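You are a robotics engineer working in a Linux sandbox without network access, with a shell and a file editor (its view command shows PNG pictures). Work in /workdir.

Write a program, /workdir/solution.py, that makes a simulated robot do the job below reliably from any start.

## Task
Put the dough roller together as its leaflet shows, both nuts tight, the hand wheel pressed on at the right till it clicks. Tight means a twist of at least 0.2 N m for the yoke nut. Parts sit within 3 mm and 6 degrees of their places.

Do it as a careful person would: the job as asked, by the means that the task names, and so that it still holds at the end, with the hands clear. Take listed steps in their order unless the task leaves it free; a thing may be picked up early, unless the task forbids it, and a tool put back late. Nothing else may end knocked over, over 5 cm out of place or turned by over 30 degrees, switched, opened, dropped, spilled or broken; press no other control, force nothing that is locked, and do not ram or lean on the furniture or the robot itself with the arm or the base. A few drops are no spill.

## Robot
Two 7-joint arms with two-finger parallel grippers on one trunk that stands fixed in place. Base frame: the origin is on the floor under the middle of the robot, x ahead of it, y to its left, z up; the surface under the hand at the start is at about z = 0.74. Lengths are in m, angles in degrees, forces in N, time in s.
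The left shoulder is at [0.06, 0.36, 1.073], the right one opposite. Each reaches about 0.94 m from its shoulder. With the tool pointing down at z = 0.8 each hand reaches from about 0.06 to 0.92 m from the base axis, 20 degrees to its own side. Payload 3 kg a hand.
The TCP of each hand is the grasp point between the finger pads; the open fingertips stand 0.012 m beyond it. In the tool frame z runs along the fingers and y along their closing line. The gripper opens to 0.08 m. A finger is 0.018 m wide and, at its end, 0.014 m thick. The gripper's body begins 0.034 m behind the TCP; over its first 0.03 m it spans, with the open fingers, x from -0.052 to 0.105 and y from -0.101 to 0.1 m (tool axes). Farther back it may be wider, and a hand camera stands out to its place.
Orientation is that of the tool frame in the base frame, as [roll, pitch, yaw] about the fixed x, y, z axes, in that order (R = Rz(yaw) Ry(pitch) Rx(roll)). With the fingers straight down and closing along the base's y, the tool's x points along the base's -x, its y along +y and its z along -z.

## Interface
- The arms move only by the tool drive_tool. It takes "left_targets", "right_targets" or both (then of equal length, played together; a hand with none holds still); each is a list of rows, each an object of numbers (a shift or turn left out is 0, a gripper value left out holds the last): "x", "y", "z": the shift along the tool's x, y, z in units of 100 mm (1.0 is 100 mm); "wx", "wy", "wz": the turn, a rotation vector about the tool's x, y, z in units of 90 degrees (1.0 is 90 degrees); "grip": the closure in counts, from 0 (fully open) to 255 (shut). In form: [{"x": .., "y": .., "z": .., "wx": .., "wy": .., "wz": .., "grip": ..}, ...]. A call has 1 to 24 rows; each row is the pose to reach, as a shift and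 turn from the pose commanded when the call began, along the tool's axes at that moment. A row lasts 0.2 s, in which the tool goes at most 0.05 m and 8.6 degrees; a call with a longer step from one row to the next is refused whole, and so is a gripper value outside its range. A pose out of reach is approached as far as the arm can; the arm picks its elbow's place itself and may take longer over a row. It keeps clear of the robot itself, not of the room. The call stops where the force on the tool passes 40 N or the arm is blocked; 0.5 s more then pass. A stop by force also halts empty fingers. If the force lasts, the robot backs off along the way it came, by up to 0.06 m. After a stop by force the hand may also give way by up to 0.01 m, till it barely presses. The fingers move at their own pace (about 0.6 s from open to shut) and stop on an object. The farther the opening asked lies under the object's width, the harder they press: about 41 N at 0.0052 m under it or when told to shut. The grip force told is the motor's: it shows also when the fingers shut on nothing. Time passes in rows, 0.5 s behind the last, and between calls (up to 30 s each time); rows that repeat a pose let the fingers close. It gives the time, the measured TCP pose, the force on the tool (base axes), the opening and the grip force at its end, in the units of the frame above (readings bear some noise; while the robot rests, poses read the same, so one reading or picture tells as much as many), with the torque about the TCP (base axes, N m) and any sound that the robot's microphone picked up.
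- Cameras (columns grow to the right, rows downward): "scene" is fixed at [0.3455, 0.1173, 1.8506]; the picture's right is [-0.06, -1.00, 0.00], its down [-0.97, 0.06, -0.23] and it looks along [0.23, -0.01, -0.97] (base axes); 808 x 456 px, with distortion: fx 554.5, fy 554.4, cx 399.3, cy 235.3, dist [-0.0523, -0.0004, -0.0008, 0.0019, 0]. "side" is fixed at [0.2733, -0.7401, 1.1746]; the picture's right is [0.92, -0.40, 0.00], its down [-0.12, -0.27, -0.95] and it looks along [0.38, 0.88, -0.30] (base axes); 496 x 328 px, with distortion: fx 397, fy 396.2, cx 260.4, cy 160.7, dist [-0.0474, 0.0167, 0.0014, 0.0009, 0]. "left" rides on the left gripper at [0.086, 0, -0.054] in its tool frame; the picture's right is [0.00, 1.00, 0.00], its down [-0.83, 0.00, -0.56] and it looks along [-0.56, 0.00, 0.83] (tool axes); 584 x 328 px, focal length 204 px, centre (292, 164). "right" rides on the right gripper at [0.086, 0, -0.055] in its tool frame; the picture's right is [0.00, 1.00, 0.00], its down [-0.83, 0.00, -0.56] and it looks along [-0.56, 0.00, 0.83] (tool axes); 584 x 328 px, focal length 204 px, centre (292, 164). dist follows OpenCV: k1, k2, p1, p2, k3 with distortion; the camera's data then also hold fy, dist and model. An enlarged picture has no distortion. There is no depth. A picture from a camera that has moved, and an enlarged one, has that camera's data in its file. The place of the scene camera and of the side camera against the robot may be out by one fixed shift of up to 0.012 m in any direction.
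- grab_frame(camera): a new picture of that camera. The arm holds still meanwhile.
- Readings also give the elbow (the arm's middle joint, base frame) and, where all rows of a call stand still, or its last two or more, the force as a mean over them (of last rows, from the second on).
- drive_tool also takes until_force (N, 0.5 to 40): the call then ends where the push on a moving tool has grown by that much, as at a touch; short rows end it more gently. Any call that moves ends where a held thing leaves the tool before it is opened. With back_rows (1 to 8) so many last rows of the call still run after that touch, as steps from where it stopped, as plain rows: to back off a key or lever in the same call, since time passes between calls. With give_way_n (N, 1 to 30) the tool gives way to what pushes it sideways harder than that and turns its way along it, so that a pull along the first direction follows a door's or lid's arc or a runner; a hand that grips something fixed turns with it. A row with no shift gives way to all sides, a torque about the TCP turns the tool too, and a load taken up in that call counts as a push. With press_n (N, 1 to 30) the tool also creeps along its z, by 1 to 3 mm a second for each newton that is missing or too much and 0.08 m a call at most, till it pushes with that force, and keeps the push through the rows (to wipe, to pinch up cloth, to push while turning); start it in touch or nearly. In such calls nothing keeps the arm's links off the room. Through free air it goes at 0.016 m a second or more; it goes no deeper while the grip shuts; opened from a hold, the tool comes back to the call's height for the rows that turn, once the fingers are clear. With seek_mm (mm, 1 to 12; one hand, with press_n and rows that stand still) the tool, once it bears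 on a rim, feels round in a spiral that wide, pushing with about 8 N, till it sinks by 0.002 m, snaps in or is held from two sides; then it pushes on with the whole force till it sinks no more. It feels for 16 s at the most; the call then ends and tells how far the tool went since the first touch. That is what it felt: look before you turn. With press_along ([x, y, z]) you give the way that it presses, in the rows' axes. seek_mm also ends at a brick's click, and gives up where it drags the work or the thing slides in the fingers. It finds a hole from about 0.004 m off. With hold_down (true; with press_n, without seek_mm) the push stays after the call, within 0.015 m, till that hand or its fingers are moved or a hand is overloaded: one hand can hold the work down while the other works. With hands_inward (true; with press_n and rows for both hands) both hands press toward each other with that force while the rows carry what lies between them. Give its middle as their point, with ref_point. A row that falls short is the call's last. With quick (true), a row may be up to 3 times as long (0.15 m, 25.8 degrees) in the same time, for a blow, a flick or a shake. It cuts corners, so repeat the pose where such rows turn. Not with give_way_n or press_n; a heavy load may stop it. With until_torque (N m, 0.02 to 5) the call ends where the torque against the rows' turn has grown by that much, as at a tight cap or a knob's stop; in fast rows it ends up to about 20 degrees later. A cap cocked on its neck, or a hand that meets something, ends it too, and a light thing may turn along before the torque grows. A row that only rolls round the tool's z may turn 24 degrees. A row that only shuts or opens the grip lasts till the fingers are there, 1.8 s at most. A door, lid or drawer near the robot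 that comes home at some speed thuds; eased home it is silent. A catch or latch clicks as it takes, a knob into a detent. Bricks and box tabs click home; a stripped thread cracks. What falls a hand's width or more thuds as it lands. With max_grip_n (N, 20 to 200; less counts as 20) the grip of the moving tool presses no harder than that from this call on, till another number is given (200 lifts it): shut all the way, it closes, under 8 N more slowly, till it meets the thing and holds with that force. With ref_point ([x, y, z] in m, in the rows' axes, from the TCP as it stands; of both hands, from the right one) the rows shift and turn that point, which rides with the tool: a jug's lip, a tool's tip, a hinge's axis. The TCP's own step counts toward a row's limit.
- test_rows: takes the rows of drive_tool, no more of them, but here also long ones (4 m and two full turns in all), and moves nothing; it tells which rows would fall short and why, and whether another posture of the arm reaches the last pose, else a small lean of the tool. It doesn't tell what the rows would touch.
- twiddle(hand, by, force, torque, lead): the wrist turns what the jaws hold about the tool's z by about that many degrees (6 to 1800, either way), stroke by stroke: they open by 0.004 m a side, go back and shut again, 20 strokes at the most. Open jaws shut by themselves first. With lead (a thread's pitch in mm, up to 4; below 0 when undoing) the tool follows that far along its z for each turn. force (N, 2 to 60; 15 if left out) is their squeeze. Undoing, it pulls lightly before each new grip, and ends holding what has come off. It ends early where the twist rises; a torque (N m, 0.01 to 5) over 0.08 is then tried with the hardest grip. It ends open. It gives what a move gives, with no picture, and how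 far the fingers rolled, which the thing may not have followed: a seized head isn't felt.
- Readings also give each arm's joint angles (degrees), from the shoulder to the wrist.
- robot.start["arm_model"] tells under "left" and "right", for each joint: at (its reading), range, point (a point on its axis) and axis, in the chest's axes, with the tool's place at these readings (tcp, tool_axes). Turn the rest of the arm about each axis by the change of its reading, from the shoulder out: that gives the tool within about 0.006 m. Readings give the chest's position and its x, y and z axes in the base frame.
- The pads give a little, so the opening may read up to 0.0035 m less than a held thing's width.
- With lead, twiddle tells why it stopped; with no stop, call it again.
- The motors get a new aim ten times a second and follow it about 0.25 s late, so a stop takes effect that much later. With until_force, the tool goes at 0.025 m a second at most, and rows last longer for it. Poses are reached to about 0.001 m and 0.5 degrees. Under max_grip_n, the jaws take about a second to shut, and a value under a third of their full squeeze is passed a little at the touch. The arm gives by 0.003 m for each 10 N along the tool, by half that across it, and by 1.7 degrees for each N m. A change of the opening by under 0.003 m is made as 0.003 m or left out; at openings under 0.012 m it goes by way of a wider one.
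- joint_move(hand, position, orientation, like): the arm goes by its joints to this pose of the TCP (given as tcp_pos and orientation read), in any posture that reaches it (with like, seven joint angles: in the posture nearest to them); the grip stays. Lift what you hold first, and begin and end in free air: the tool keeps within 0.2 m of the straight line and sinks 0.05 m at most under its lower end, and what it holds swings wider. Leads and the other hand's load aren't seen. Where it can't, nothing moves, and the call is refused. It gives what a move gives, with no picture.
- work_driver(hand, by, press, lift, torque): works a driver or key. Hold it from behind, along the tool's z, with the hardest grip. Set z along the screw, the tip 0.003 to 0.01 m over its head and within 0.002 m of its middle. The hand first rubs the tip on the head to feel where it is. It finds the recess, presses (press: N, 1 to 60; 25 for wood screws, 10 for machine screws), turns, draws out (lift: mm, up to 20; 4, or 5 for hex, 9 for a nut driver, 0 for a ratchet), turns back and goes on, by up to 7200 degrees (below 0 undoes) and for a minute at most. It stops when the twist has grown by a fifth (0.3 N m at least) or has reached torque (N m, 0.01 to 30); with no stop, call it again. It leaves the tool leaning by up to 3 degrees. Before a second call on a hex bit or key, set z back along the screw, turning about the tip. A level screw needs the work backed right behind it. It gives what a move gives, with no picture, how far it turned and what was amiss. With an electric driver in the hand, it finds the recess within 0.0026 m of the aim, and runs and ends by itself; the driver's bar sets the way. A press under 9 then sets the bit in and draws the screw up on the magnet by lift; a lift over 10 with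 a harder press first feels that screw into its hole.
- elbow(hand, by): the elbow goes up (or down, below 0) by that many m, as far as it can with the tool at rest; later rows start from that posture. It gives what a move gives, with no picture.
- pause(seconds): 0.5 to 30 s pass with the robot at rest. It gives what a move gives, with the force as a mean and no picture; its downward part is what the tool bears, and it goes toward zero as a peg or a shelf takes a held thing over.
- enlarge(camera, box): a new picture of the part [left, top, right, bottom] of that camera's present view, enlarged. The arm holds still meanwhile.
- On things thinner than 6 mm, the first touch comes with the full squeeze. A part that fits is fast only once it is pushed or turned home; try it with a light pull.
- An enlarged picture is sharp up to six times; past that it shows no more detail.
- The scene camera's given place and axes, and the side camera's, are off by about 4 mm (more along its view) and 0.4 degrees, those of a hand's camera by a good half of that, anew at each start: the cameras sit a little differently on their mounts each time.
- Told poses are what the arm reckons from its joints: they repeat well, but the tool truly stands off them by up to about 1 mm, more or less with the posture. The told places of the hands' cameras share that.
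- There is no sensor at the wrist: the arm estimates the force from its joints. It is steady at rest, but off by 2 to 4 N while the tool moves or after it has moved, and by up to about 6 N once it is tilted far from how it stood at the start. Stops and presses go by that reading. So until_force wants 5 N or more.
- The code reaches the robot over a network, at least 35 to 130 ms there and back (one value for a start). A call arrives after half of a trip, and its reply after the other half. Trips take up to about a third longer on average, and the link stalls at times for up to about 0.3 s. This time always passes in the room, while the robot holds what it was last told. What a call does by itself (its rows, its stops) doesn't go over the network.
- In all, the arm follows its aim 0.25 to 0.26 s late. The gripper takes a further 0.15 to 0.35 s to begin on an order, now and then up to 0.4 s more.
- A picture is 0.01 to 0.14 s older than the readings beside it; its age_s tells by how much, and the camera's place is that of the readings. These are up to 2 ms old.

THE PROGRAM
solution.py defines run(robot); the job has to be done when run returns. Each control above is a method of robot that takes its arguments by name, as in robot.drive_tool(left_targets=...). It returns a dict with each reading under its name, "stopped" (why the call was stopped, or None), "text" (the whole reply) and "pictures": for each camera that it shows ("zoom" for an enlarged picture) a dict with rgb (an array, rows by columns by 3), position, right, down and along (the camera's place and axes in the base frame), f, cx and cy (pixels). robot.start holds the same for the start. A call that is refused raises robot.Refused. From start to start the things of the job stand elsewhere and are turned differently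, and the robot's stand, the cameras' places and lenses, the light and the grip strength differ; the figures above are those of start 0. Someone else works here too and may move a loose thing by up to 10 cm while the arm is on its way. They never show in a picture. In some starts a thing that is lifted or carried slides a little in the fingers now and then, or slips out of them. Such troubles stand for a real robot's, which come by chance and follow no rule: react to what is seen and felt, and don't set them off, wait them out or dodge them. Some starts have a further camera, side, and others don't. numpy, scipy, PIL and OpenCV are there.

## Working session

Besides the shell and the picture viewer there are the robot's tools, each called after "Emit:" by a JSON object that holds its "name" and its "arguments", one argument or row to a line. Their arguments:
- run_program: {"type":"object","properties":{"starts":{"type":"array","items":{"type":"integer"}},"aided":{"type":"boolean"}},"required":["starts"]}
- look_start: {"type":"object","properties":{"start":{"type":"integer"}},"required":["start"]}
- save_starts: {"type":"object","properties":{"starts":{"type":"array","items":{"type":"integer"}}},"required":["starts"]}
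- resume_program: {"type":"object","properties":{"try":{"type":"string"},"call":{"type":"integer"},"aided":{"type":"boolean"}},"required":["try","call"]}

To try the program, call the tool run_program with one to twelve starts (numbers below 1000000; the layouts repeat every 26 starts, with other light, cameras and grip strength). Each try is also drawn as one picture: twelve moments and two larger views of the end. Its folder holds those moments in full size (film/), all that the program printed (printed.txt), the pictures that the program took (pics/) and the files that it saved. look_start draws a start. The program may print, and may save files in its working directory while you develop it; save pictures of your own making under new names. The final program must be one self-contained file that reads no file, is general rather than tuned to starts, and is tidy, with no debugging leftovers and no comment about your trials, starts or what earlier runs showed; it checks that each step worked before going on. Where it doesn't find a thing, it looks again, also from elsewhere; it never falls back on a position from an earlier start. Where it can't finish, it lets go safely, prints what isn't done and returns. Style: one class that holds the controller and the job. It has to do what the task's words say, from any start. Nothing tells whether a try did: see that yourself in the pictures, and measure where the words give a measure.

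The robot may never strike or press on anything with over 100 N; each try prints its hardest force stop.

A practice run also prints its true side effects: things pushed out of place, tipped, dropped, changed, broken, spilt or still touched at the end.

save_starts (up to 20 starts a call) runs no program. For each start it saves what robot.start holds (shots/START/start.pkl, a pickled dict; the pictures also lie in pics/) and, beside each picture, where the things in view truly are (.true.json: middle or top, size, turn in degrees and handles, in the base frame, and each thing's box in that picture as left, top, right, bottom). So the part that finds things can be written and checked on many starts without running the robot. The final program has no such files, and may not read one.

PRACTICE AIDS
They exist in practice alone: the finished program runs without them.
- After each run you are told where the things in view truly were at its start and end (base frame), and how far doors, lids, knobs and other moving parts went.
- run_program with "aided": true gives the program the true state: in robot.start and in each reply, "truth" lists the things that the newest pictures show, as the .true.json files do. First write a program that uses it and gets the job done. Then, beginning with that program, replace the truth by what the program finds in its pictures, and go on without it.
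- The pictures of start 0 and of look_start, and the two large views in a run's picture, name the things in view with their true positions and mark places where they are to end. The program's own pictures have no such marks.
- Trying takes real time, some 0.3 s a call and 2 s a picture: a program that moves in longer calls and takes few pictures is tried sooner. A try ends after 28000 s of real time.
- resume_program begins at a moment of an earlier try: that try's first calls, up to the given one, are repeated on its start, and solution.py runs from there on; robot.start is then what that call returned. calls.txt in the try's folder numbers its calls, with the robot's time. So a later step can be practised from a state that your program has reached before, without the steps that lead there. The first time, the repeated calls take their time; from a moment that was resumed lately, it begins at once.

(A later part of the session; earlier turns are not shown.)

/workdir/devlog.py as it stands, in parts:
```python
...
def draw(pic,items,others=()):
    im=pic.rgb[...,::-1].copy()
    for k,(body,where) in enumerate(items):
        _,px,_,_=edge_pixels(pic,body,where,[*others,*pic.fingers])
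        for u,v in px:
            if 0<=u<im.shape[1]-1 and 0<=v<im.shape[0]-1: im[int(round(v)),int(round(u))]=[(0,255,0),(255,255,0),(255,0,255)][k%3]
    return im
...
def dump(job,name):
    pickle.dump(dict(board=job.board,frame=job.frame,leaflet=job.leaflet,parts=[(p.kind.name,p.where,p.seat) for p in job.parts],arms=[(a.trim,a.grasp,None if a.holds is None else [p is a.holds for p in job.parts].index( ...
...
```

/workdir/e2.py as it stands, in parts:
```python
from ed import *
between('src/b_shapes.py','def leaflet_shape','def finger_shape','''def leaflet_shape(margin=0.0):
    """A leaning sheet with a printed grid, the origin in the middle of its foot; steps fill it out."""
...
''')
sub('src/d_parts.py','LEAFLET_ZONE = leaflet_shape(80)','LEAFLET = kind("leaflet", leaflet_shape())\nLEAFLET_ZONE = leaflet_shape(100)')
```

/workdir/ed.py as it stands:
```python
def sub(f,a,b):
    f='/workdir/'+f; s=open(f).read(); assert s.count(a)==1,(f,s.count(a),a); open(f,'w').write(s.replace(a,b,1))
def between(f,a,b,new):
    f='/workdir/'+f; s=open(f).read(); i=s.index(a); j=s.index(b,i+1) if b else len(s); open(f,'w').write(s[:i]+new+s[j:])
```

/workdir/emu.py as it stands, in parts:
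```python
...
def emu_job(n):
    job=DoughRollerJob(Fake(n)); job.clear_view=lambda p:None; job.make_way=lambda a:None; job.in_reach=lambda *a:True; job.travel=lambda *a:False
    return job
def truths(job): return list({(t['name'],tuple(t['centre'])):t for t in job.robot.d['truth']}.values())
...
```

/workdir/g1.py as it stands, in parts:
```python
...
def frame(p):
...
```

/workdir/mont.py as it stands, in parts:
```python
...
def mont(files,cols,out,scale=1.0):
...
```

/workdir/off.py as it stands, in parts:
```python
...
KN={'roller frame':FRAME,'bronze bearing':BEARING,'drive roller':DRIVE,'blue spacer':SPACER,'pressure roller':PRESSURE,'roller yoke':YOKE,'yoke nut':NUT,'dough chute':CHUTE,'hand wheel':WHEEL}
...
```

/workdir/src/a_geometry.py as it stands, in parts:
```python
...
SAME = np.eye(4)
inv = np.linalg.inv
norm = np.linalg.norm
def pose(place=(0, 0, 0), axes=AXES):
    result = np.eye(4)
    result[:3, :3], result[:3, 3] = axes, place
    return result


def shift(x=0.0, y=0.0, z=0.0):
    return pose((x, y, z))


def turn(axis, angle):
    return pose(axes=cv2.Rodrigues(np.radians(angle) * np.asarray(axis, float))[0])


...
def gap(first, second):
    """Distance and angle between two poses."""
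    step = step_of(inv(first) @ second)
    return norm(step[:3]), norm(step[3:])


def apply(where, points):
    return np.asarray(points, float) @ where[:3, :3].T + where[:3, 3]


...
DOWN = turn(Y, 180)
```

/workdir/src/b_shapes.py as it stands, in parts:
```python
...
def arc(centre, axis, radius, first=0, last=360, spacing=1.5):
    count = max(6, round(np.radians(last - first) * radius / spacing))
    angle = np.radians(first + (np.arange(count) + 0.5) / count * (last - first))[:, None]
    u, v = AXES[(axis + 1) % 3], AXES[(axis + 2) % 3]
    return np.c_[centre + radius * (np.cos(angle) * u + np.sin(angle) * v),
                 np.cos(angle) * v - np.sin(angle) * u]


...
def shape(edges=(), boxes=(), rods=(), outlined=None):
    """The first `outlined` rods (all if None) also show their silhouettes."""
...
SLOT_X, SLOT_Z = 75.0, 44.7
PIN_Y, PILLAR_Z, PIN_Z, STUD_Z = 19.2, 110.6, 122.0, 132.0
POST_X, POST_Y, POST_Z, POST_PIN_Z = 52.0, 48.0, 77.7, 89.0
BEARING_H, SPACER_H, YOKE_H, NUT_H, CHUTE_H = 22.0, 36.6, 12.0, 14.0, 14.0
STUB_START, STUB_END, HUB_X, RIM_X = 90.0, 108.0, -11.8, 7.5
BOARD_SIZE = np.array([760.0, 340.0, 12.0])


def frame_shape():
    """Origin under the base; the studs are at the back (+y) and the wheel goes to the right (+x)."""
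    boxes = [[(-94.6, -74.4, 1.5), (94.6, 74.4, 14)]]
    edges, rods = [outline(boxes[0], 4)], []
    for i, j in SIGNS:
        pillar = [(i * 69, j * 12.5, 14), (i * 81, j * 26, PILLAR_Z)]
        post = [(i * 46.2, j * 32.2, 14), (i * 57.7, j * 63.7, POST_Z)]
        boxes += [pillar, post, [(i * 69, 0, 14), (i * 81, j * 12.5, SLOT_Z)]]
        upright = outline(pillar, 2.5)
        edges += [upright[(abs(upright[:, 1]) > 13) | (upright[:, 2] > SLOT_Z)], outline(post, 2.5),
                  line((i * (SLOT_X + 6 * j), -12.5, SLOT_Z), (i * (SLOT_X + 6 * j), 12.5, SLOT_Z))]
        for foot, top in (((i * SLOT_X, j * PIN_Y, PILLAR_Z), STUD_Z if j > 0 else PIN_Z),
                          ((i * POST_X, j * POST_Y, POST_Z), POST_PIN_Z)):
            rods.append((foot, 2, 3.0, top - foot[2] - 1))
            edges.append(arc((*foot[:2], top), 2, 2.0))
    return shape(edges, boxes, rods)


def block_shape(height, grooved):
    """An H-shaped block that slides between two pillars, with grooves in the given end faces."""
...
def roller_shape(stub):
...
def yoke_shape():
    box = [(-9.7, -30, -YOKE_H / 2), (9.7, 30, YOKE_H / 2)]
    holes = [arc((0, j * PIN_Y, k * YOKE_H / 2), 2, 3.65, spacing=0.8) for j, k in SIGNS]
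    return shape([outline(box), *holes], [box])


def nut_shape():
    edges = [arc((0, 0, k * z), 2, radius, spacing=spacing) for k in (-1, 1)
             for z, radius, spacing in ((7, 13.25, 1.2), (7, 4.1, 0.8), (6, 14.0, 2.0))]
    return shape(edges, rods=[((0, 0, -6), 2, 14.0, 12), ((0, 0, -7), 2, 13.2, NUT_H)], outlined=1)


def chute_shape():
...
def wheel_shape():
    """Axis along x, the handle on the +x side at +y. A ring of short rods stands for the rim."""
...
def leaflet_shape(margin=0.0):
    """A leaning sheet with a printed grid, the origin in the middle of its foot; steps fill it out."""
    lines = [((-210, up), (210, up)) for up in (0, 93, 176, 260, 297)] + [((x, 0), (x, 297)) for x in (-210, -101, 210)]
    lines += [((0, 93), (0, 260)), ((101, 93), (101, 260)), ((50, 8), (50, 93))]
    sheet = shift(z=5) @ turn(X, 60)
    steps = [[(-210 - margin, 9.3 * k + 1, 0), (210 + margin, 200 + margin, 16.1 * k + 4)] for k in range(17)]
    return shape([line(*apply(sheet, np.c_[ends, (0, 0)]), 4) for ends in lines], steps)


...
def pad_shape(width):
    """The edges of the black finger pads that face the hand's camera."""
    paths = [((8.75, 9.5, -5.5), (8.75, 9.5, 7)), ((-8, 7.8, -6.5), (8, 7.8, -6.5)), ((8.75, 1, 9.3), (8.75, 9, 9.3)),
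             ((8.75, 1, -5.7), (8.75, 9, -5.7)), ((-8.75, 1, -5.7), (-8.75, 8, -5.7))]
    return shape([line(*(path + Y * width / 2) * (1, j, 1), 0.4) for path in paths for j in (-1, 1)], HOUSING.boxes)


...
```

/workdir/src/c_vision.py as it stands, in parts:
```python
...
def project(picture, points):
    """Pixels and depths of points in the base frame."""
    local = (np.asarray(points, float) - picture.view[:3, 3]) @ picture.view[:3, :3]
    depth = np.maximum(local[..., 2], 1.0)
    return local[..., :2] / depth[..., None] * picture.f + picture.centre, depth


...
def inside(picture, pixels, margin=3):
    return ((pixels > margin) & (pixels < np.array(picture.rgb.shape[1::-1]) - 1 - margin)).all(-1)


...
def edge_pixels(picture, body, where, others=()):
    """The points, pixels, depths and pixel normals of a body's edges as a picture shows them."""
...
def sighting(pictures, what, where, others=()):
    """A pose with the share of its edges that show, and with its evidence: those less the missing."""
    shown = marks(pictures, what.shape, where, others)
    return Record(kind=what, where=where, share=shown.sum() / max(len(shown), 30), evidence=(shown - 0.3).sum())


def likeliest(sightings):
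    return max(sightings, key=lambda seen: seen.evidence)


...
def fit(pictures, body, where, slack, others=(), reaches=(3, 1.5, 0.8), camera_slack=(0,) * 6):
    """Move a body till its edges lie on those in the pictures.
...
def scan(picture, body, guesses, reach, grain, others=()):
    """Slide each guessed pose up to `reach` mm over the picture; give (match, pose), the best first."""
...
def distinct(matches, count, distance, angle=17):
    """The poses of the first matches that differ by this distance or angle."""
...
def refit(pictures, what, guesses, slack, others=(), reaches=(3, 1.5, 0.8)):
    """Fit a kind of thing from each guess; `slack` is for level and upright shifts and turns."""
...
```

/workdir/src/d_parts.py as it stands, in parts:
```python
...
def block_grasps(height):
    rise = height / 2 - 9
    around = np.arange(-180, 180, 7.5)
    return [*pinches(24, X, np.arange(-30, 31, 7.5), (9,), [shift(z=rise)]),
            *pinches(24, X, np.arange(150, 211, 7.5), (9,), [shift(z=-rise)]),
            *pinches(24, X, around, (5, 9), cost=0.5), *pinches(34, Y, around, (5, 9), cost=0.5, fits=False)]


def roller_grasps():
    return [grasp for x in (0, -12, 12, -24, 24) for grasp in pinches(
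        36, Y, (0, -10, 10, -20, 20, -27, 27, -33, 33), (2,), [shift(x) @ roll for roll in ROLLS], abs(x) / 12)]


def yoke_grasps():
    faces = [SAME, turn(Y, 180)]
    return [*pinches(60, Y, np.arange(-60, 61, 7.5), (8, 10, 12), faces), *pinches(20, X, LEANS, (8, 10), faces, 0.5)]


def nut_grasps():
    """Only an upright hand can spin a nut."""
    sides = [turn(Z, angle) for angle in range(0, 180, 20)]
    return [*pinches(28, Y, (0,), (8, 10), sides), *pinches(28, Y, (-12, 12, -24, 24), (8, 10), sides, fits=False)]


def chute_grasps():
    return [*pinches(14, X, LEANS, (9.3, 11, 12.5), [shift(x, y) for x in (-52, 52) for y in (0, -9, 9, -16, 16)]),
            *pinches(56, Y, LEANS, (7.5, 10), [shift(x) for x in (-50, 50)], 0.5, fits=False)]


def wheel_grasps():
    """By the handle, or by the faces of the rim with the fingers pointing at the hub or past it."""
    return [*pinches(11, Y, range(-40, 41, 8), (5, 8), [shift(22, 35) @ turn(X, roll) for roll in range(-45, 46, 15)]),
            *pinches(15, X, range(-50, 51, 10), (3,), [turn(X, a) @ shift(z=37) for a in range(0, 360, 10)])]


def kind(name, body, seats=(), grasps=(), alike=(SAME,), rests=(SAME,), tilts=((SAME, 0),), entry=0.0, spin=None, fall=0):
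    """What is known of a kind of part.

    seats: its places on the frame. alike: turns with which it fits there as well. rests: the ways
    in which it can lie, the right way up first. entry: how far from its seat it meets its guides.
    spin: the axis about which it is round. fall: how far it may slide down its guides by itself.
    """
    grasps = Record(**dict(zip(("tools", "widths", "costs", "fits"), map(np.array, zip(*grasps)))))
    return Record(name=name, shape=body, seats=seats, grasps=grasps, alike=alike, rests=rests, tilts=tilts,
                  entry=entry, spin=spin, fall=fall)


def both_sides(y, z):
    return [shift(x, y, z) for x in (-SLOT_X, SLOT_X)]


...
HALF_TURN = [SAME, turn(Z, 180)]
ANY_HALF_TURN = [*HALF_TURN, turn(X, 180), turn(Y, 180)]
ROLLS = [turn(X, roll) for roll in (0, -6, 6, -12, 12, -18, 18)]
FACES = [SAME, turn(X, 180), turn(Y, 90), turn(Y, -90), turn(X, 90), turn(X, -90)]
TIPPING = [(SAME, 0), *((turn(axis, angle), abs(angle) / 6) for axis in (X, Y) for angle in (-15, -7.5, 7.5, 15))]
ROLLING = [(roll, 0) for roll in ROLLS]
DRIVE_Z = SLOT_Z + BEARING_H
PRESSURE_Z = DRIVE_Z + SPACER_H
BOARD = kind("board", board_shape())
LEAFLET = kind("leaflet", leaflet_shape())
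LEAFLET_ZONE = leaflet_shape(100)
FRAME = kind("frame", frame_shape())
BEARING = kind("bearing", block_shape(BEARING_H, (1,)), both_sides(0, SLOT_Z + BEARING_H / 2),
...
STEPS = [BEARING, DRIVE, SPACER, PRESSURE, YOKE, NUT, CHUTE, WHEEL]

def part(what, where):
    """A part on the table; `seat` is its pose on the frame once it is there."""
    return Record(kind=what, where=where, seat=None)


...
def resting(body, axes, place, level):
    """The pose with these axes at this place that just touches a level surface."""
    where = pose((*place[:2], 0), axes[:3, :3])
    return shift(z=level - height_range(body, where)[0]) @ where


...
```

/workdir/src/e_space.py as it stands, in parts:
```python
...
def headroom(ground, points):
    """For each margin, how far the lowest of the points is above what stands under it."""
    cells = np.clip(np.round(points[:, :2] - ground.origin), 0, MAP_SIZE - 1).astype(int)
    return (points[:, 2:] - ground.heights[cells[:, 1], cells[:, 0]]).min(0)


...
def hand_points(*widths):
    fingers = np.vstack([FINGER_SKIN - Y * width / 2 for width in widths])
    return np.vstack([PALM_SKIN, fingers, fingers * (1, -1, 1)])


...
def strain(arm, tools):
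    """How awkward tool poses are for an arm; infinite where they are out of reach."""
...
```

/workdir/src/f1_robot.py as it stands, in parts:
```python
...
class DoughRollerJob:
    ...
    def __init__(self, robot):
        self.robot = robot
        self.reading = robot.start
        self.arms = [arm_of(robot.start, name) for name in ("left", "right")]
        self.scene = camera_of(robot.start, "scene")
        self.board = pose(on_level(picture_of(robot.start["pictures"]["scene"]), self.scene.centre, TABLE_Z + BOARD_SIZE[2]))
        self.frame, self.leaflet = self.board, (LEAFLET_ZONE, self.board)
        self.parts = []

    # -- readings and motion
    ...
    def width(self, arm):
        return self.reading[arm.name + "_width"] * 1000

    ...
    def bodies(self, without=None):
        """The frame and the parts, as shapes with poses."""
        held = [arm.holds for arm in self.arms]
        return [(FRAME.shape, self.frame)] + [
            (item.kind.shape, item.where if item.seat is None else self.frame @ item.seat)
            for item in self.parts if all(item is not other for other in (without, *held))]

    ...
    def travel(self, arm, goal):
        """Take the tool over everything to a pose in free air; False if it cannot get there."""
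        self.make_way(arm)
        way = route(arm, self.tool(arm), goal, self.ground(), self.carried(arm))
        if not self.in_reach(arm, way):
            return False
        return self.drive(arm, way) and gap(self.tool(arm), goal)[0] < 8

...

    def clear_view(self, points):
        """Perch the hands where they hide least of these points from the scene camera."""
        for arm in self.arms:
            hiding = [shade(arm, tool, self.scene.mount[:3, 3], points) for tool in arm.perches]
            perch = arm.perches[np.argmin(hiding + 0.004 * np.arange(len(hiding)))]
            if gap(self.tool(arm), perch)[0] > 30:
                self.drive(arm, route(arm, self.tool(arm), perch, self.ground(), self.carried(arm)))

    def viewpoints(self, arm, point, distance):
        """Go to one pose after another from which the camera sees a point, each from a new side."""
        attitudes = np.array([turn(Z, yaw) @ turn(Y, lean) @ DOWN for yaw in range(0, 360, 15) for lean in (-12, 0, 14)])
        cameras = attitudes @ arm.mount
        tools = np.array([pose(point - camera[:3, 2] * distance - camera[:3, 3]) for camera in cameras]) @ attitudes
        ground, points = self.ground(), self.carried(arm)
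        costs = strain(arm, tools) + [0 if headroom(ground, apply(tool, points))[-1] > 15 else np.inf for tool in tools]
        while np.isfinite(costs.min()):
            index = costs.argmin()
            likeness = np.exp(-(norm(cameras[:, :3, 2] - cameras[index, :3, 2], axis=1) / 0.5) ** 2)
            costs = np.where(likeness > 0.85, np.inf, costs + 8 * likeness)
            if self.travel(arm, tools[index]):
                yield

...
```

```bash
cd /workdir; cat > e3.py <<'E'
from ed import *
sub('src/b_shapes.py','sheet = shift(z=5) @ turn(X, 60)','sheet = shift(0, 6, 5) @ turn(X, 60)')
sub('src/b_shapes.py','9.3 * k + 1, 0)','9.3 * k - 3, 0)')
sub('src/b_shapes.py','''    boxes = [[(-94.6, -74.4, 1.5), (94.6, 74.4, 14)]]
''','''    boxes = [[(*-BASE_CORNER[:2], 1.5), BASE_CORNER]]
''')
sub('src/b_shapes.py','BOARD_SIZE = np.array([760.0, 340.0, 12.0])','BOARD_SIZE = np.array([760.0, 340.0, 12.0])\nBASE_CORNER = np.array([94.6, 74.4, 14.0])')
between('src/d_parts.py','def kind(','def both_sides','''def kind(name, body, seats=(), grasps=(), alike=(SAME,), rests=(SAME,), twins=(), tilts=((SAME, 0),),
         entry=0.0, spin=None, fall=0):
    """What is known of a kind of thing.

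    seats: its places on the frame. alike: turns with which it fits there as well. rests: the ways
    in which it can lie, the right way up first. twins: turns that hardly change its look. tilts:
    how it may be held as it is laid down, with costs. entry: how far from its seat it meets its
    guides. spin: the axis about which it is round. fall: how far it may slide down by itself.
    """
    grasps = Record(**dict(zip(("tools", "widths", "costs", "fits"), map(np.array, zip(*grasps)))))
    return Record(name=name, shape=body, seats=seats, grasps=grasps, alike=alike, rests=rests, twins=twins,
                  tilts=tilts, entry=entry, spin=spin, fall=fall)


''')
between('src/d_parts.py','FRAME = kind(','STEPS =','''FRAME = kind("frame", frame_shape(), twins=HALF_TURN[1:])
TOWERS = shape(boxes=FRAME.shape.boxes[1:], rods=FRAME.shape.rods)
BEARING = kind("bearing", block_shape(BEARING_H, (1,)), both_sides(0, SLOT_Z + BEARING_H / 2),
               block_grasps(BEARING_H), HALF_TURN, FACES, [turn(X, 180)], TIPPING, PILLAR_Z - SLOT_Z, fall=42)
DRIVE = kind("drive roller", roller_shape(True), [shift(z=DRIVE_Z)], roller_grasps(), ROLLS, twins=HALF_TURN[1:],
             tilts=ROLLING, entry=PILLAR_Z - DRIVE_Z + 6, spin=X, fall=4)
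SPACER = kind("spacer", block_shape(SPACER_H, (-1, 1)), both_sides(0, DRIVE_Z + SPACER_H / 2),
              block_grasps(SPACER_H), ANY_HALF_TURN, FACES, (), TIPPING, PILLAR_Z - DRIVE_Z, fall=12)
PRESSURE = kind("pressure roller", roller_shape(False), [shift(z=PRESSURE_Z)], roller_grasps(),
                [roll @ flip for roll in ROLLS for flip in HALF_TURN], tilts=ROLLING, entry=18, spin=X)
YOKE = kind("yoke", yoke_shape(), both_sides(0, PILLAR_Z + YOKE_H / 2), yoke_grasps(), ANY_HALF_TURN,
            FACES[:4], (), TIPPING, STUD_Z - PILLAR_Z)
NUT = kind("nut", nut_shape(), both_sides(PIN_Y, PILLAR_Z + YOKE_H + NUT_H / 2), nut_grasps(),
           [turn(Z, angle) for angle in range(0, 360, 20)], entry=STUD_Z - PILLAR_Z - YOKE_H, spin=Z)
CHUTE = kind("chute", chute_shape(), [shift(0, y, POST_Z + CHUTE_H / 2) for y in (-POST_Y, POST_Y)],
             chute_grasps(), HALF_TURN, twins=[turn(X, 180)], entry=POST_PIN_Z - POST_Z, fall=3)
WHEEL = kind("hand wheel", wheel_shape(), [shift(STUB_START - HUB_X, 0, DRIVE_Z)], wheel_grasps(),
             [turn(X, angle) for angle in range(-210, 31, 5)], [SAME, turn(Y, -90)],
             [flip @ turn(X, angle) for flip in HALF_TURN for angle in range(0, 360, 9)], entry=STUB_END - STUB_START)
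''')
open('/workdir/src/d_parts.py','a').write('''

def lyings(what, place, level, grain, tips=(SAME,)):
    """The ways in which a part can lie at a place, leaving out those that look alike."""
    faces = {tuple(abs(rest[2, :3]).round()): rest for rest in reversed(what.rests)}.values()
    yaws = np.arange(0, 1 if what is NUT else 180, np.degrees(3 * grain / what.shape.radius))
    return [resting(what.shape, tip @ turn(Z, yaw) @ face, place, level) for tip in tips for face in faces for yaw in yaws]


def best_twin(pictures, seen, slack, others):
    """Decide between a sighting and the turns of it that look much the same."""
    twins = [sighting(pictures, seen.kind, seen.where @ twin, others) for twin in seen.kind.twins]
    guesses = [twin.where for twin in sorted(twins, key=lambda twin: -twin.evidence)[:2]]
    return refit(pictures, seen.kind, [seen.where, *guesses], slack, others, (1.5, 0.8))


def recognise(picture, what, place, level, others):
    """Work out how a part lies that is thought to be near this place."""
    grain = max(0.9, what.shape.radius / 45)
    sightings = []
    for tips, slack in (([SAME], FLAT), (TIPS, LOOSE)):
        guesses = distinct(scan(picture, what.shape, lyings(what, place, level, grain, tips), 12, grain), 5, 3)
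        sightings.append(best_twin([picture], refit([picture], what, guesses, slack, others), slack, others))
        if sightings[0].share > 0.62 or sightings[0].share < 0.2:
            break
    return sightings[-1] if sightings[-1].evidence > 1.15 * sightings[0].evidence + 5 else sightings[0]


def convincing(picture, seen):
    """Enough of the part shows, only spacers are blue, and the drive roller has its stub."""
    pixels = edge_pixels(picture, seen.kind.shape, seen.where)[1]
    columns, rows = pixels[inside(picture, pixels)].round().astype(int).T
    if seen.share < 0.4:
        return False
    if seen.kind is DRIVE:
        return seen.evidence > sighting([picture], PRESSURE, seen.where).evidence
    red, _, blue = np.median(picture.rgb[rows, columns], axis=0)
    return seen.kind not in (BEARING, SPACER) or (blue > red) == (seen.kind is SPACER)
''')
sub('src/d_parts.py','DRIVE_Z = SLOT_Z','''TIPS = [turn(Z, angle) @ turn(X, 22) @ turn(Z, -angle) for angle in range(0, 360, 45)]
FLAT, LOOSE = (3, 0.7, 0.4, 4), (3, 3, 6, 6)
DRIVE_Z = SLOT_Z''')
sub('src/d_parts.py','def part(what','''BY_SIZE = [DRIVE, PRESSURE, CHUTE, WHEEL, YOKE, SPACER, BEARING, NUT]


def part(what''')
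between('src/f1_robot.py','    def viewpoints(',None,'''    def viewpoints(self, point, distance):
        """Bring one hand's camera after another to bear on a point, each time from a new side."""
        attitudes = np.array([turn(Z, yaw) @ turn(Y, lean) @ DOWN for yaw in range(0, 360, 15) for lean in (-12, 0, 14)])
        cameras = attitudes @ self.arms[0].mount
        tools = np.array([pose(point - camera[:3, 2] * distance - camera[:3, 3]) for camera in cameras]) @ attitudes
        ground, points = self.ground(), hand_points(80)
        blocked = [0 if headroom(ground, apply(tool, points))[-1] > 25 else np.inf for tool in tools]
        costs = np.array([strain(arm, tools) + blocked + (np.inf if arm.holds else 0) for arm in self.arms])
        while np.isfinite(costs.min()):
            side, index = np.unravel_index(costs.argmin(), costs.shape)
            likeness = np.exp(-(norm(cameras[:, :3, 2] - cameras[index, :3, 2], axis=1) / 0.5) ** 2)
            costs = np.where(likeness > 0.85, np.inf, costs + 8 * likeness + (np.arange(2) != side)[:, None] * 4)
            if self.travel(self.arms[side], tools[index]):
                yield self.arms[side]

    def outlooks(self, point, distance=300):
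        """Cameras that see a point: first the scene camera, then the hands' from some sides."""
        self.clear_view()
        return chain([self.scene], islice(self.viewpoints(point, distance), 3))

''')
sub('src/f1_robot.py','''    def clear_view(self, points):
        """Perch the hands where they hide least of these points from the scene camera."""
''','''    def clear_view(self):
        """Perch the hands where they hide least of the board from the scene camera."""
        points = apply(self.board, self.field)
''')
sub('src/f1_robot.py','''        self.parts = []
''','''        self.field = np.vstack([arc((0, 0, 0), 2, radius, spacing=40)[:, :3] for radius in (60, 150, 250)])
        self.parts = []
''')
open('/workdir/src/f2_find.py','w').write('''    # -- finding things

    def calibrate(self, arm):
        """Find how a hand's camera sits on its mount, from the finger pads in its picture."""
        tool, pads = self.tool(arm), kind("pads", pad_shape(self.width(arm)))
        picture = self.picture(arm, tool[:3, 3], 60)
        told, picture.fingers, best = picture.view, (), 0.55
        for offset in product((-4, 0, 4), repeat=3):
            picture.view = told @ shift(*offset)
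            fit([picture], pads.shape, tool, np.zeros((6, 6)), (), (4, 2, 1, 0.5), (4, 4, 6, 0, 0, 0.3))
            share = sighting([picture], pads, tool).share
            if share > best:
                best, arm.trim = share, inv(tool @ arm.mount) @ picture.view

    def find_board(self):
        """The board's known size also tells how far off the scene camera is."""
        middle = self.board[:3, 3]
        for camera in self.outlooks(middle, 460):
            picture = self.picture(camera)
            told = picture.view
            guess = scan(picture, BOARD.shape, [self.board @ turn(Z, yaw) for yaw in range(-200, 20, 2)], 300, 6)[0][1]
            where = fit([picture], BOARD.shape, guess, np.diag((20, 20, 0, 0, 0, 3)), (), (20, 10, 5, 3),
                        np.multiply((0, 0, 12, 0.4, 0.4, 0), camera is self.scene))
            if sighting([picture], BOARD, where).share > 0.45:
                camera.trim = camera.trim @ inv(told) @ picture.view
                self.board = self.frame = where @ turn(Z, 0 if where[:2, 1] @ where[:2, 3] > 0 else 180)
                self.field = list(product(range(-420, 421, 60), range(-180, 221, 50), [0]))
                self.leaflet = LEAFLET_ZONE, self.board @ shift(0, BOARD_SIZE[1] / 2 + 5, -BOARD_SIZE[2])
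                return
        raise RuntimeError("the board with the parts was not found")

    def find_leaflet(self):
        """The leaflet is only in the way; while it is not found, the hands keep off all its ground."""
        guesses = [self.leaflet[1] @ shift(y=30) @ turn(Z, yaw) for yaw in range(-12, 13)]
        board = [(BOARD.shape, self.board)]
        for camera in self.outlooks(apply(self.board, (0, 130, 50))):
            picture = self.picture(camera, apply(self.board, (0, 260, 100)), 320)
            matches = scan(picture, LEAFLET.shape, guesses, 110, 3, board)
            seen = refit([picture], LEAFLET, distinct(matches, 3, 15, 4), (10, 0, 0, 2), board, (8, 4, 3))
            if seen.share > 0.33 and (inv(self.leaflet[1]) @ seen.where)[1, 3] > -5:
                self.leaflet = leaflet_shape(8), seen.where
                return

    def find_frame(self):
        """Find the frame anywhere on the board."""
        for camera in self.outlooks(self.frame[:3, 3]):
            picture = self.picture(camera, self.frame[:3, 3], 260)
            guesses = [self.frame @ turn(Z, yaw) for yaw in range(0, 180, 4)]
            seen = self.measure_frame(camera, scan(picture, FRAME.shape, guesses, 220, 3, [self.leaflet])[0][1])
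            if seen.share > 0.35:
                self.frame = seen.where
                return
        raise RuntimeError("the frame was not found")

    def measure_frame(self, camera, guess):
        """Fit the frame, with what is already on it, near a guessed pose."""
        picture = self.picture(camera, apply(guess, (0, 0, 60)), 150)
        slack = (4, 0 if camera is self.scene else 2, 0, 3)
        sightings = []
        for flip in HALF_TURN:
            guesses = [guess @ flip @ turn(Z, yaw) for yaw in range(-4, 5, 2)]
            rough = scan(picture, FRAME.shape, guesses, 25, 1.5)[0][1]
            seated = [(item.kind.shape, rough @ item.seat) for item in self.parts if item.seat is not None]
            sightings.append(refit([picture], FRAME, [rough], slack, seated, (4, 2, 1, 0.8)))
        fitted = any(item.seat is not None for item in self.parts)
        return min(sightings, key=lambda seen: gap(seen.where, self.frame)[1]) if fitted else likeliest(sightings)

    def align_scene(self):
        """Correct the scene camera by where a hand's camera sees the frame."""
        for arm in islice(self.viewpoints(apply(self.frame, (0, 0, 65)), 270), 4):
            before, close = self.frame, self.measure_frame(arm, self.frame)
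            self.find_frame()
            if close.share > 0.4 and np.less(gap(before, self.frame), (2, 1)).all() and gap(before, close.where)[1] < 3:
                change = close.where @ inv(self.frame)
                self.scene.trim = inv(self.scene.mount) @ change @ self.scene.mount @ self.scene.trim
                self.frame, self.board = close.where, change @ self.board
                self.leaflet = self.leaflet[0], change @ self.leaflet[1]
                return
        raise RuntimeError("no hand's camera could see the frame")

    def level_at(self, place):
        """The height of what a part lying there rests on."""
        if (abs(apply(inv(self.frame), place)[:2]) < BASE_CORNER[:2]).all():
            return self.frame[2, 3] + BASE_CORNER[2]
        on_board = (abs(apply(inv(self.board), place)[:2]) < BOARD_SIZE[:2] / 2 + 2).all()
        return self.board[2, 3] - (0 if on_board else BOARD_SIZE[2])

    def missing(self, what):
        return len(what.seats) - sum(item.kind is what for item in self.parts)

    def search(self, camera, places, reach):
        """Look round these places for the parts that are missing, the large ones first."""
        pictures = [self.picture(camera, place, reach + 60) for place in places]
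        for what in BY_SIZE:
            grain = max(1.5, what.shape.radius / 30)
            for _ in range(self.missing(what)):
                known = [(TOWERS, self.frame), self.leaflet, *self.bodies()[1:]]
                matches = [match for picture, place in zip(pictures, places) for match in scan(
                    picture, what.shape, lyings(what, place, self.board[2, 3], grain), reach, grain, known)]
                sightings = []
                for rough in distinct(sorted(matches, key=lambda match: -match[0]), 4, 25, 360):
                    picture = self.picture(camera, rough[:3, 3], what.shape.radius + 25)
                    seen = recognise(picture, what, rough[:3, 3], self.level_at(rough[:3, 3]), self.bodies())
                    if convincing(picture, seen):
                        sightings.append(seen)
                        if seen.share > 0.6:
                            break
                if not sightings:
                    break
                self.parts.append(part(what, likeliest(sightings).where))

    def find_parts(self):
        """Search the board and the table round it, with the hands' cameras too if need be."""
        places = apply(self.board, list(product(range(-375, 376, 250), (-95, 140), [0])))
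        self.clear_view()
        self.search(self.scene, places, 175)
        for place in places:
            if not any(map(self.missing, STEPS)):
                return
            for arm in islice(self.viewpoints(place, 330), 1):
                self.search(arm, [place], 160)

''')
E
python3 e3.py
cat > t13.py <<'E'
from emu import *
def tr(job):
    T=truths(job); out={}
    for t in T:
        c=np.array(t['centre'])*1000; W=shift(*c)@turn(Z,t['yaw'])
        if t['name']=='roller frame': out['frame']=shift(z=-66)@W
        if t['name']=='drive roller': out['board']=W@turn(Z,-90)@shift(-9)@shift(275,-120,-20)
    return out
def emu_survey(n):
    job=emu_job(n); job.clear_view=lambda:None; T=tr(job)
    job.find_board(); job.find_leaflet(); job.find_frame()
    change=pose(T['frame'][:3,3]-job.frame[:3,3]); job.scene.trim=inv(job.scene.mount)@change@job.scene.mount@job.scene.trim
    job.frame,job.board=change@job.frame,change@job.board; job.leaflet=job.leaflet[0],change@job.leaflet[1]
    job.find_parts(); return job
LOG=[]
_conv=convincing
def convincing(p,s):
    r=_conv(p,s); LOG.append((s,r,p)); return r
import off; off.convincing=convincing
if __name__=='__main__':
  for n in map(int,sys.argv[1:]):
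    t0=time.time(); LOG.clear(); job=emu_survey(n); out=[]; T=truths(job)
    for s,r,p in LOG:
        c=apply(s.where,{DRIVE.name:(9,0,0),WHEEL.name:(10,0,0)}.get(s.kind.name,(0,0,0)))
        t=min(T,key=lambda t:norm(np.array(t['centre'])*1000-c)); d=c-np.array(t['centre'])*1000; ok=KN.get(t['name']) is s.kind and norm(d)<15
        used=any(i.where is s.where for i in job.parts)
        tilt=np.degrees(np.arccos(abs(s.where[2,2]))); 
        if ok: out.append('%s%s %.2f d%.0f'%('' if used else '~',s.kind.name[:3],s.share,norm(d))+(' tilt %.0f/%.0f'%(tilt,t['tilt']) if s.kind not in(DRIVE,PRESSURE,WHEEL) and max(tilt,t['tilt'])>3 else '')+(' UPSIDE' if s.where[2,2]<-.5 else ''))
        else: out.append('[%s %s %.2f%s]'%('WRONG' if used else 'x',s.kind.name[:3],s.share,' on '+t['name'][-6:] if norm(d)<40 else ''))
    print(n,'%.0fs %dpics'%(time.time()-t0,job.robot.n),'MISSING' if len(job.parts)<13 else '',' | '.join(out),flush=True)
    dump(job,'tmp/layout%d.pkl'%n)
E
python3 t13.py 0 1 2 3 4 5 6 > tmp/a.txt 2>&1 & python3 t13.py 7 8 9 10 11 12; wait; cat tmp/a.txt
```

```text
7 32s 39pics MISSING [x dri 0.65 on roller] | [x dri 0.14] | [x dri 0.18] | [x dri 0.23 on roller] | pre 0.54 d10 | [x pre 0.23 on roller] | [x pre 0.13] | [x pre 0.19] | chu 0.76 d2 | chu 0.81 d3 | [WRONG han 0.59 on roller] | [x han 0.50] | [x han 0.49] | [x han 0.51 on roller] | yok 0.80 d2 | yok 0.69 d1 | [x spa 0.43] | spa 0.69 d2 | [x spa 0.43] | spa 0.68 d2 | [x bea 0.51] | bea 0.67 d1 | [x bea 0.51] | [x bea 0.34 on ke nut] | bea 0.67 d6 tilt 26/27 | nut 0.71 d2 | nut 0.69 d2
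8 29s 40pics MISSING [x dri 0.61 on roller] | [x dri 0.17] | [x dri 0.18] | [x dri 0.17] | pre 0.47 d3 | [x pre 0.15] | [x pre 0.10] | [x pre 0.37] | chu 0.75 d1 | chu 0.73 d1 | [x han 0.29 on roller] | [x han 0.16] | [x han 0.50] | [WRONG han 0.51] | yok 0.76 d1 | yok 0.77 d0 | spa 0.68 d0 | spa 0.66 d0 | [x bea 0.44] | [x bea 0.48] | bea 0.54 d0 | [x bea 0.41 on  wheel] | [x bea 0.44] | [x bea 0.48] | [x bea 0.41 on  wheel] | [WRONG bea 0.49] | nut 0.70 d0 | nut 0.73 d1
9 21s 34pics MISSING [x dri 0.61 on roller] | [x dri 0.23] | [x dri 0.13] | [x dri 0.15 on spacer] | pre 0.67 d3 | chu 0.76 d3 | chu 0.58 d3 | [x chu 0.16 on  wheel] | [x chu 0.39] | [x chu 0.19 on roller] | [WRONG han 0.50] | [x han 0.17] | [x han 0.09] | [x han 0.33] | yok 0.77 d1 | yok 0.68 d2 | spa 0.72 d2 | spa 0.68 d2 | bea 0.65 d4 tilt 90/90 | bea 0.75 d2 | nut 0.65 d2 | nut 0.66 d1
10 21s 31pics MISSING [x dri 0.19] | [x dri 0.24] | [x dri 0.63 on roller] | [x dri 0.18] | pre 0.68 d2 | chu 0.73 d1 | chu 0.78 d3 | [x han 0.53 on roller] | [x han 0.16] | han 0.58 d2 | [x han 0.12] | yok 0.87 d2 | yok 0.84 d2 | spa 0.79 d1 | spa 0.69 d1 | bea 0.71 d0 | bea 0.72 d1 | nut 0.68 d2 | nut 0.73 d2
11 28s 36pics MISSING [x dri 0.17] | [x dri 0.66 on roller] | [x dri 0.22] | [x dri 0.18] | pre 0.72 d3 | chu 0.65 d1 | chu 0.81 d2 | [x han 0.30] | [x han 0.14] | [WRONG han 0.51] | [x han 0.14] | yok 0.86 d1 | yok 0.69 d1 | spa 0.80 d2 | spa 0.79 d2 | ~bea 0.59 d3 tilt 90/90 | [x bea 0.42 on  wheel] | bea 0.61 d3 tilt 24/26 | bea 0.59 d3 tilt 90/90 | [x bea 0.42 on  wheel] | [x bea 0.19 on ke nut] | [x bea 0.47] | nut 0.62 d2 | nut 0.66 d1
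12 28s 40pics  [x dri 0.65 on roller] | dri 0.42 d3 | [x dri 0.30] | [x dri 0.07] | pre 0.56 d10 | [x pre 0.28] | [x pre 0.32] | [x pre 0.25] | chu 0.70 d1 | chu 0.60 d1 | [x chu 0.26] | [x chu 0.28] | [x chu 0.18] | [x han 0.29] | [x han 0.09] | han 0.55 d2 | [x han 0.45] | yok 0.71 d3 | yok 0.75 d3 | spa 0.64 d1 tilt 90/90 | spa 0.71 d1 | bea 0.63 d7 tilt 25/27 | bea 0.74 d1 | nut 0.59 d2 | [x nut 0.22] | [x nut 0.11] | [x nut 0.15] | nut 0.64 d2
0 15s 34pics MISSING [x dri 0.21 on roller] | [x dri 0.68 on roller] | [x dri 0.17] | [x dri 0.12] | pre 0.74 d2 | chu 0.79 d1 | chu 0.73 d1 | [x han 0.18] | [x han 0.15] | [x han 0.19] | [x han 0.19] | yok 0.71 d0 | yok 0.67 d2 | spa 0.76 d1 | spa 0.72 d1 | bea 0.77 d1 tilt 90/90 | bea 0.79 d1 | nut 0.73 d1 | nut 0.60 d1 | [x nut 0.19] | [x nut 0.12] | [x nut 0.19]
1 20s 34pics MISSING [x dri 0.30 on roller] | [x dri 0.18] | [x dri 0.66 on roller] | [x dri 0.21] | pre 0.72 d2 | chu 0.79 d2 | chu 0.78 d2 | [x han 0.19] | [x han 0.16] | [x han 0.18] | [WRONG han 0.43] | yok 0.80 d1 | yok 0.79 d1 | [x spa 0.68 on earing] | spa 0.77 d1 | [x spa 0.68 on earing] | [x spa 0.38] | spa 0.73 d1 | bea 0.74 d1 | bea 0.75 d1 | nut 0.69 d0 | nut 0.66 d1
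2 24s 37pics MISSING [x dri 0.18] | [x dri 0.23] | [x dri 0.17] | [x dri 0.69 on roller] | pre 0.77 d6 | chu 0.75 d1 | chu 0.82 d1 | han 0.58 d1 | [x han 0.13] | [x han 0.22] | [x han 0.16] | yok 0.72 d0 | yok 0.73 d1 | [x spa 0.53 on roller] | spa 0.62 d1 | [x spa 0.53 on roller] | [x spa 0.48 on earing] | spa 0.73 d0 | bea 0.72 d1 | bea 0.61 d2 | nut 0.69 d0 | nut 0.57 d0 | [x nut 0.13] | [x nut 0.07] | [x nut 0.16]
3 18s 31pics MISSING [x dri 0.73 on roller] | [x dri 0.19] | [x dri 0.16] | [x dri 0.19] | pre 0.80 d3 | chu 0.72 d1 | chu 0.77 d1 | [x han 0.13] | [WRONG han 0.42] | [x han 0.19] | [x han 0.16] | yok 0.78 d2 | yok 0.71 d2 | spa 0.80 d0 | spa 0.78 d1 | bea 0.77 d0 | bea 0.67 d1 | nut 0.68 d2 | nut 0.60 d1
4 18s 40pics MISSING [x dri 0.71 on roller] | dri 0.51 d13 | [x dri 0.27] | [x dri 0.18] | pre 0.78 d2 | chu 0.82 d2 | chu 0.83 d2 | [x han 0.17] | [x han 0.17] | [x han 0.16] | [x han 0.19] | yok 0.79 d0 | ~yok 0.55 d3 | [x yok 0.49] | [WRONG yok 0.54 on r yoke] | [x yok 0.49] | spa 0.66 d3 tilt 90/90 | spa 0.66 d2 | bea 0.63 d1 | bea 0.73 d2 | nut 0.60 d0 | ~nut 0.50 d2 | [x nut 0.19 on r yoke] | [x nut 0.12] | nut 0.50 d2 | [x nut 0.19 on r yoke] | [x nut 0.12] | [x nut 0.18]
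5 21s 33pics MISSING [x dri 0.12] | [x dri 0.63 on roller] | [x dri 0.15] | [x dri 0.20] | pre 0.67 d2 | chu 0.71 d0 | chu 0.70 d1 | [WRONG han 0.71 on roller] | yok 0.86 d0 | yok 0.81 d1 | spa 0.75 d0 | spa 0.74 d1 | [x bea 0.16] | [x bea 0.39 on  wheel] | bea 0.62 d0 | [x bea 0.16] | [x bea 0.39 on  wheel] | [x bea 0.17] | [WRONG bea 0.53] | nut 0.67 d0 | nut 0.67 d0
6 23s 38pics MISSING [x dri 0.75 on roller] | dri 0.51 d11 | [x dri 0.20] | [x dri 0.17] | pre 0.79 d3 | chu 0.74 d4 | chu 0.77 d2 | [x han 0.19] | [x han 0.17] | [x han 0.18] | [x han 0.29] | yok 0.75 d2 | yok 0.65 d3 | spa 0.76 d1 | spa 0.66 d2 | bea 0.71 d5 tilt 68/90 | [x bea 0.37] | bea 0.64 d2 | nut 0.60 d1 | ~nut 0.56 d2 | [x nut 0.27 on earing] | [x nut 0.11] | nut 0.56 d2 | [x nut 0.27 on earing] | [x nut 0.11] | [x nut 0.13]
```

```bash
cd /workdir; cat > t14.py <<'E'
from t13 import *
import t13
ims=[]
for n,pre in [(int(a.split(':')[0]),a.split(':')[1].split(',')) for a in sys.argv[1:]]:
    LOG.clear(); job=emu_survey(n); seen=[]
    for s,r,p in LOG:
        if s.kind.name[:3] in pre and s.share>0.38 and not any(k is s.kind and norm(w-s.where[:3,3])<2 for k,w in seen):
            seen.append((s.kind,s.where[:3,3]))
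            im=draw(p,[(s.kind.shape,s.where)]); c=project(p,s.where[:3,3]); h=int((s.kind.shape.radius+12)*p.f/c[1]); im=cv2.getRectSubPix(im,(2*h,2*h),tuple(map(float,c[0]))); im=cv2.resize(im,(300,300),interpolation=cv2.INTER_AREA)
            cv2.putText(im,'%d %s %.2f/%.0f %d'%(n,s.kind.name[:3],s.share,s.evidence,r),(2,14),0,.55,(0,255,255),2); ims.append(im)
mont(ims[:20],5,'v/m.png')
E
python3 t14.py 8:dri,han,bea 4:dri,yok 5:han,bea
```

```text
(no output)
```

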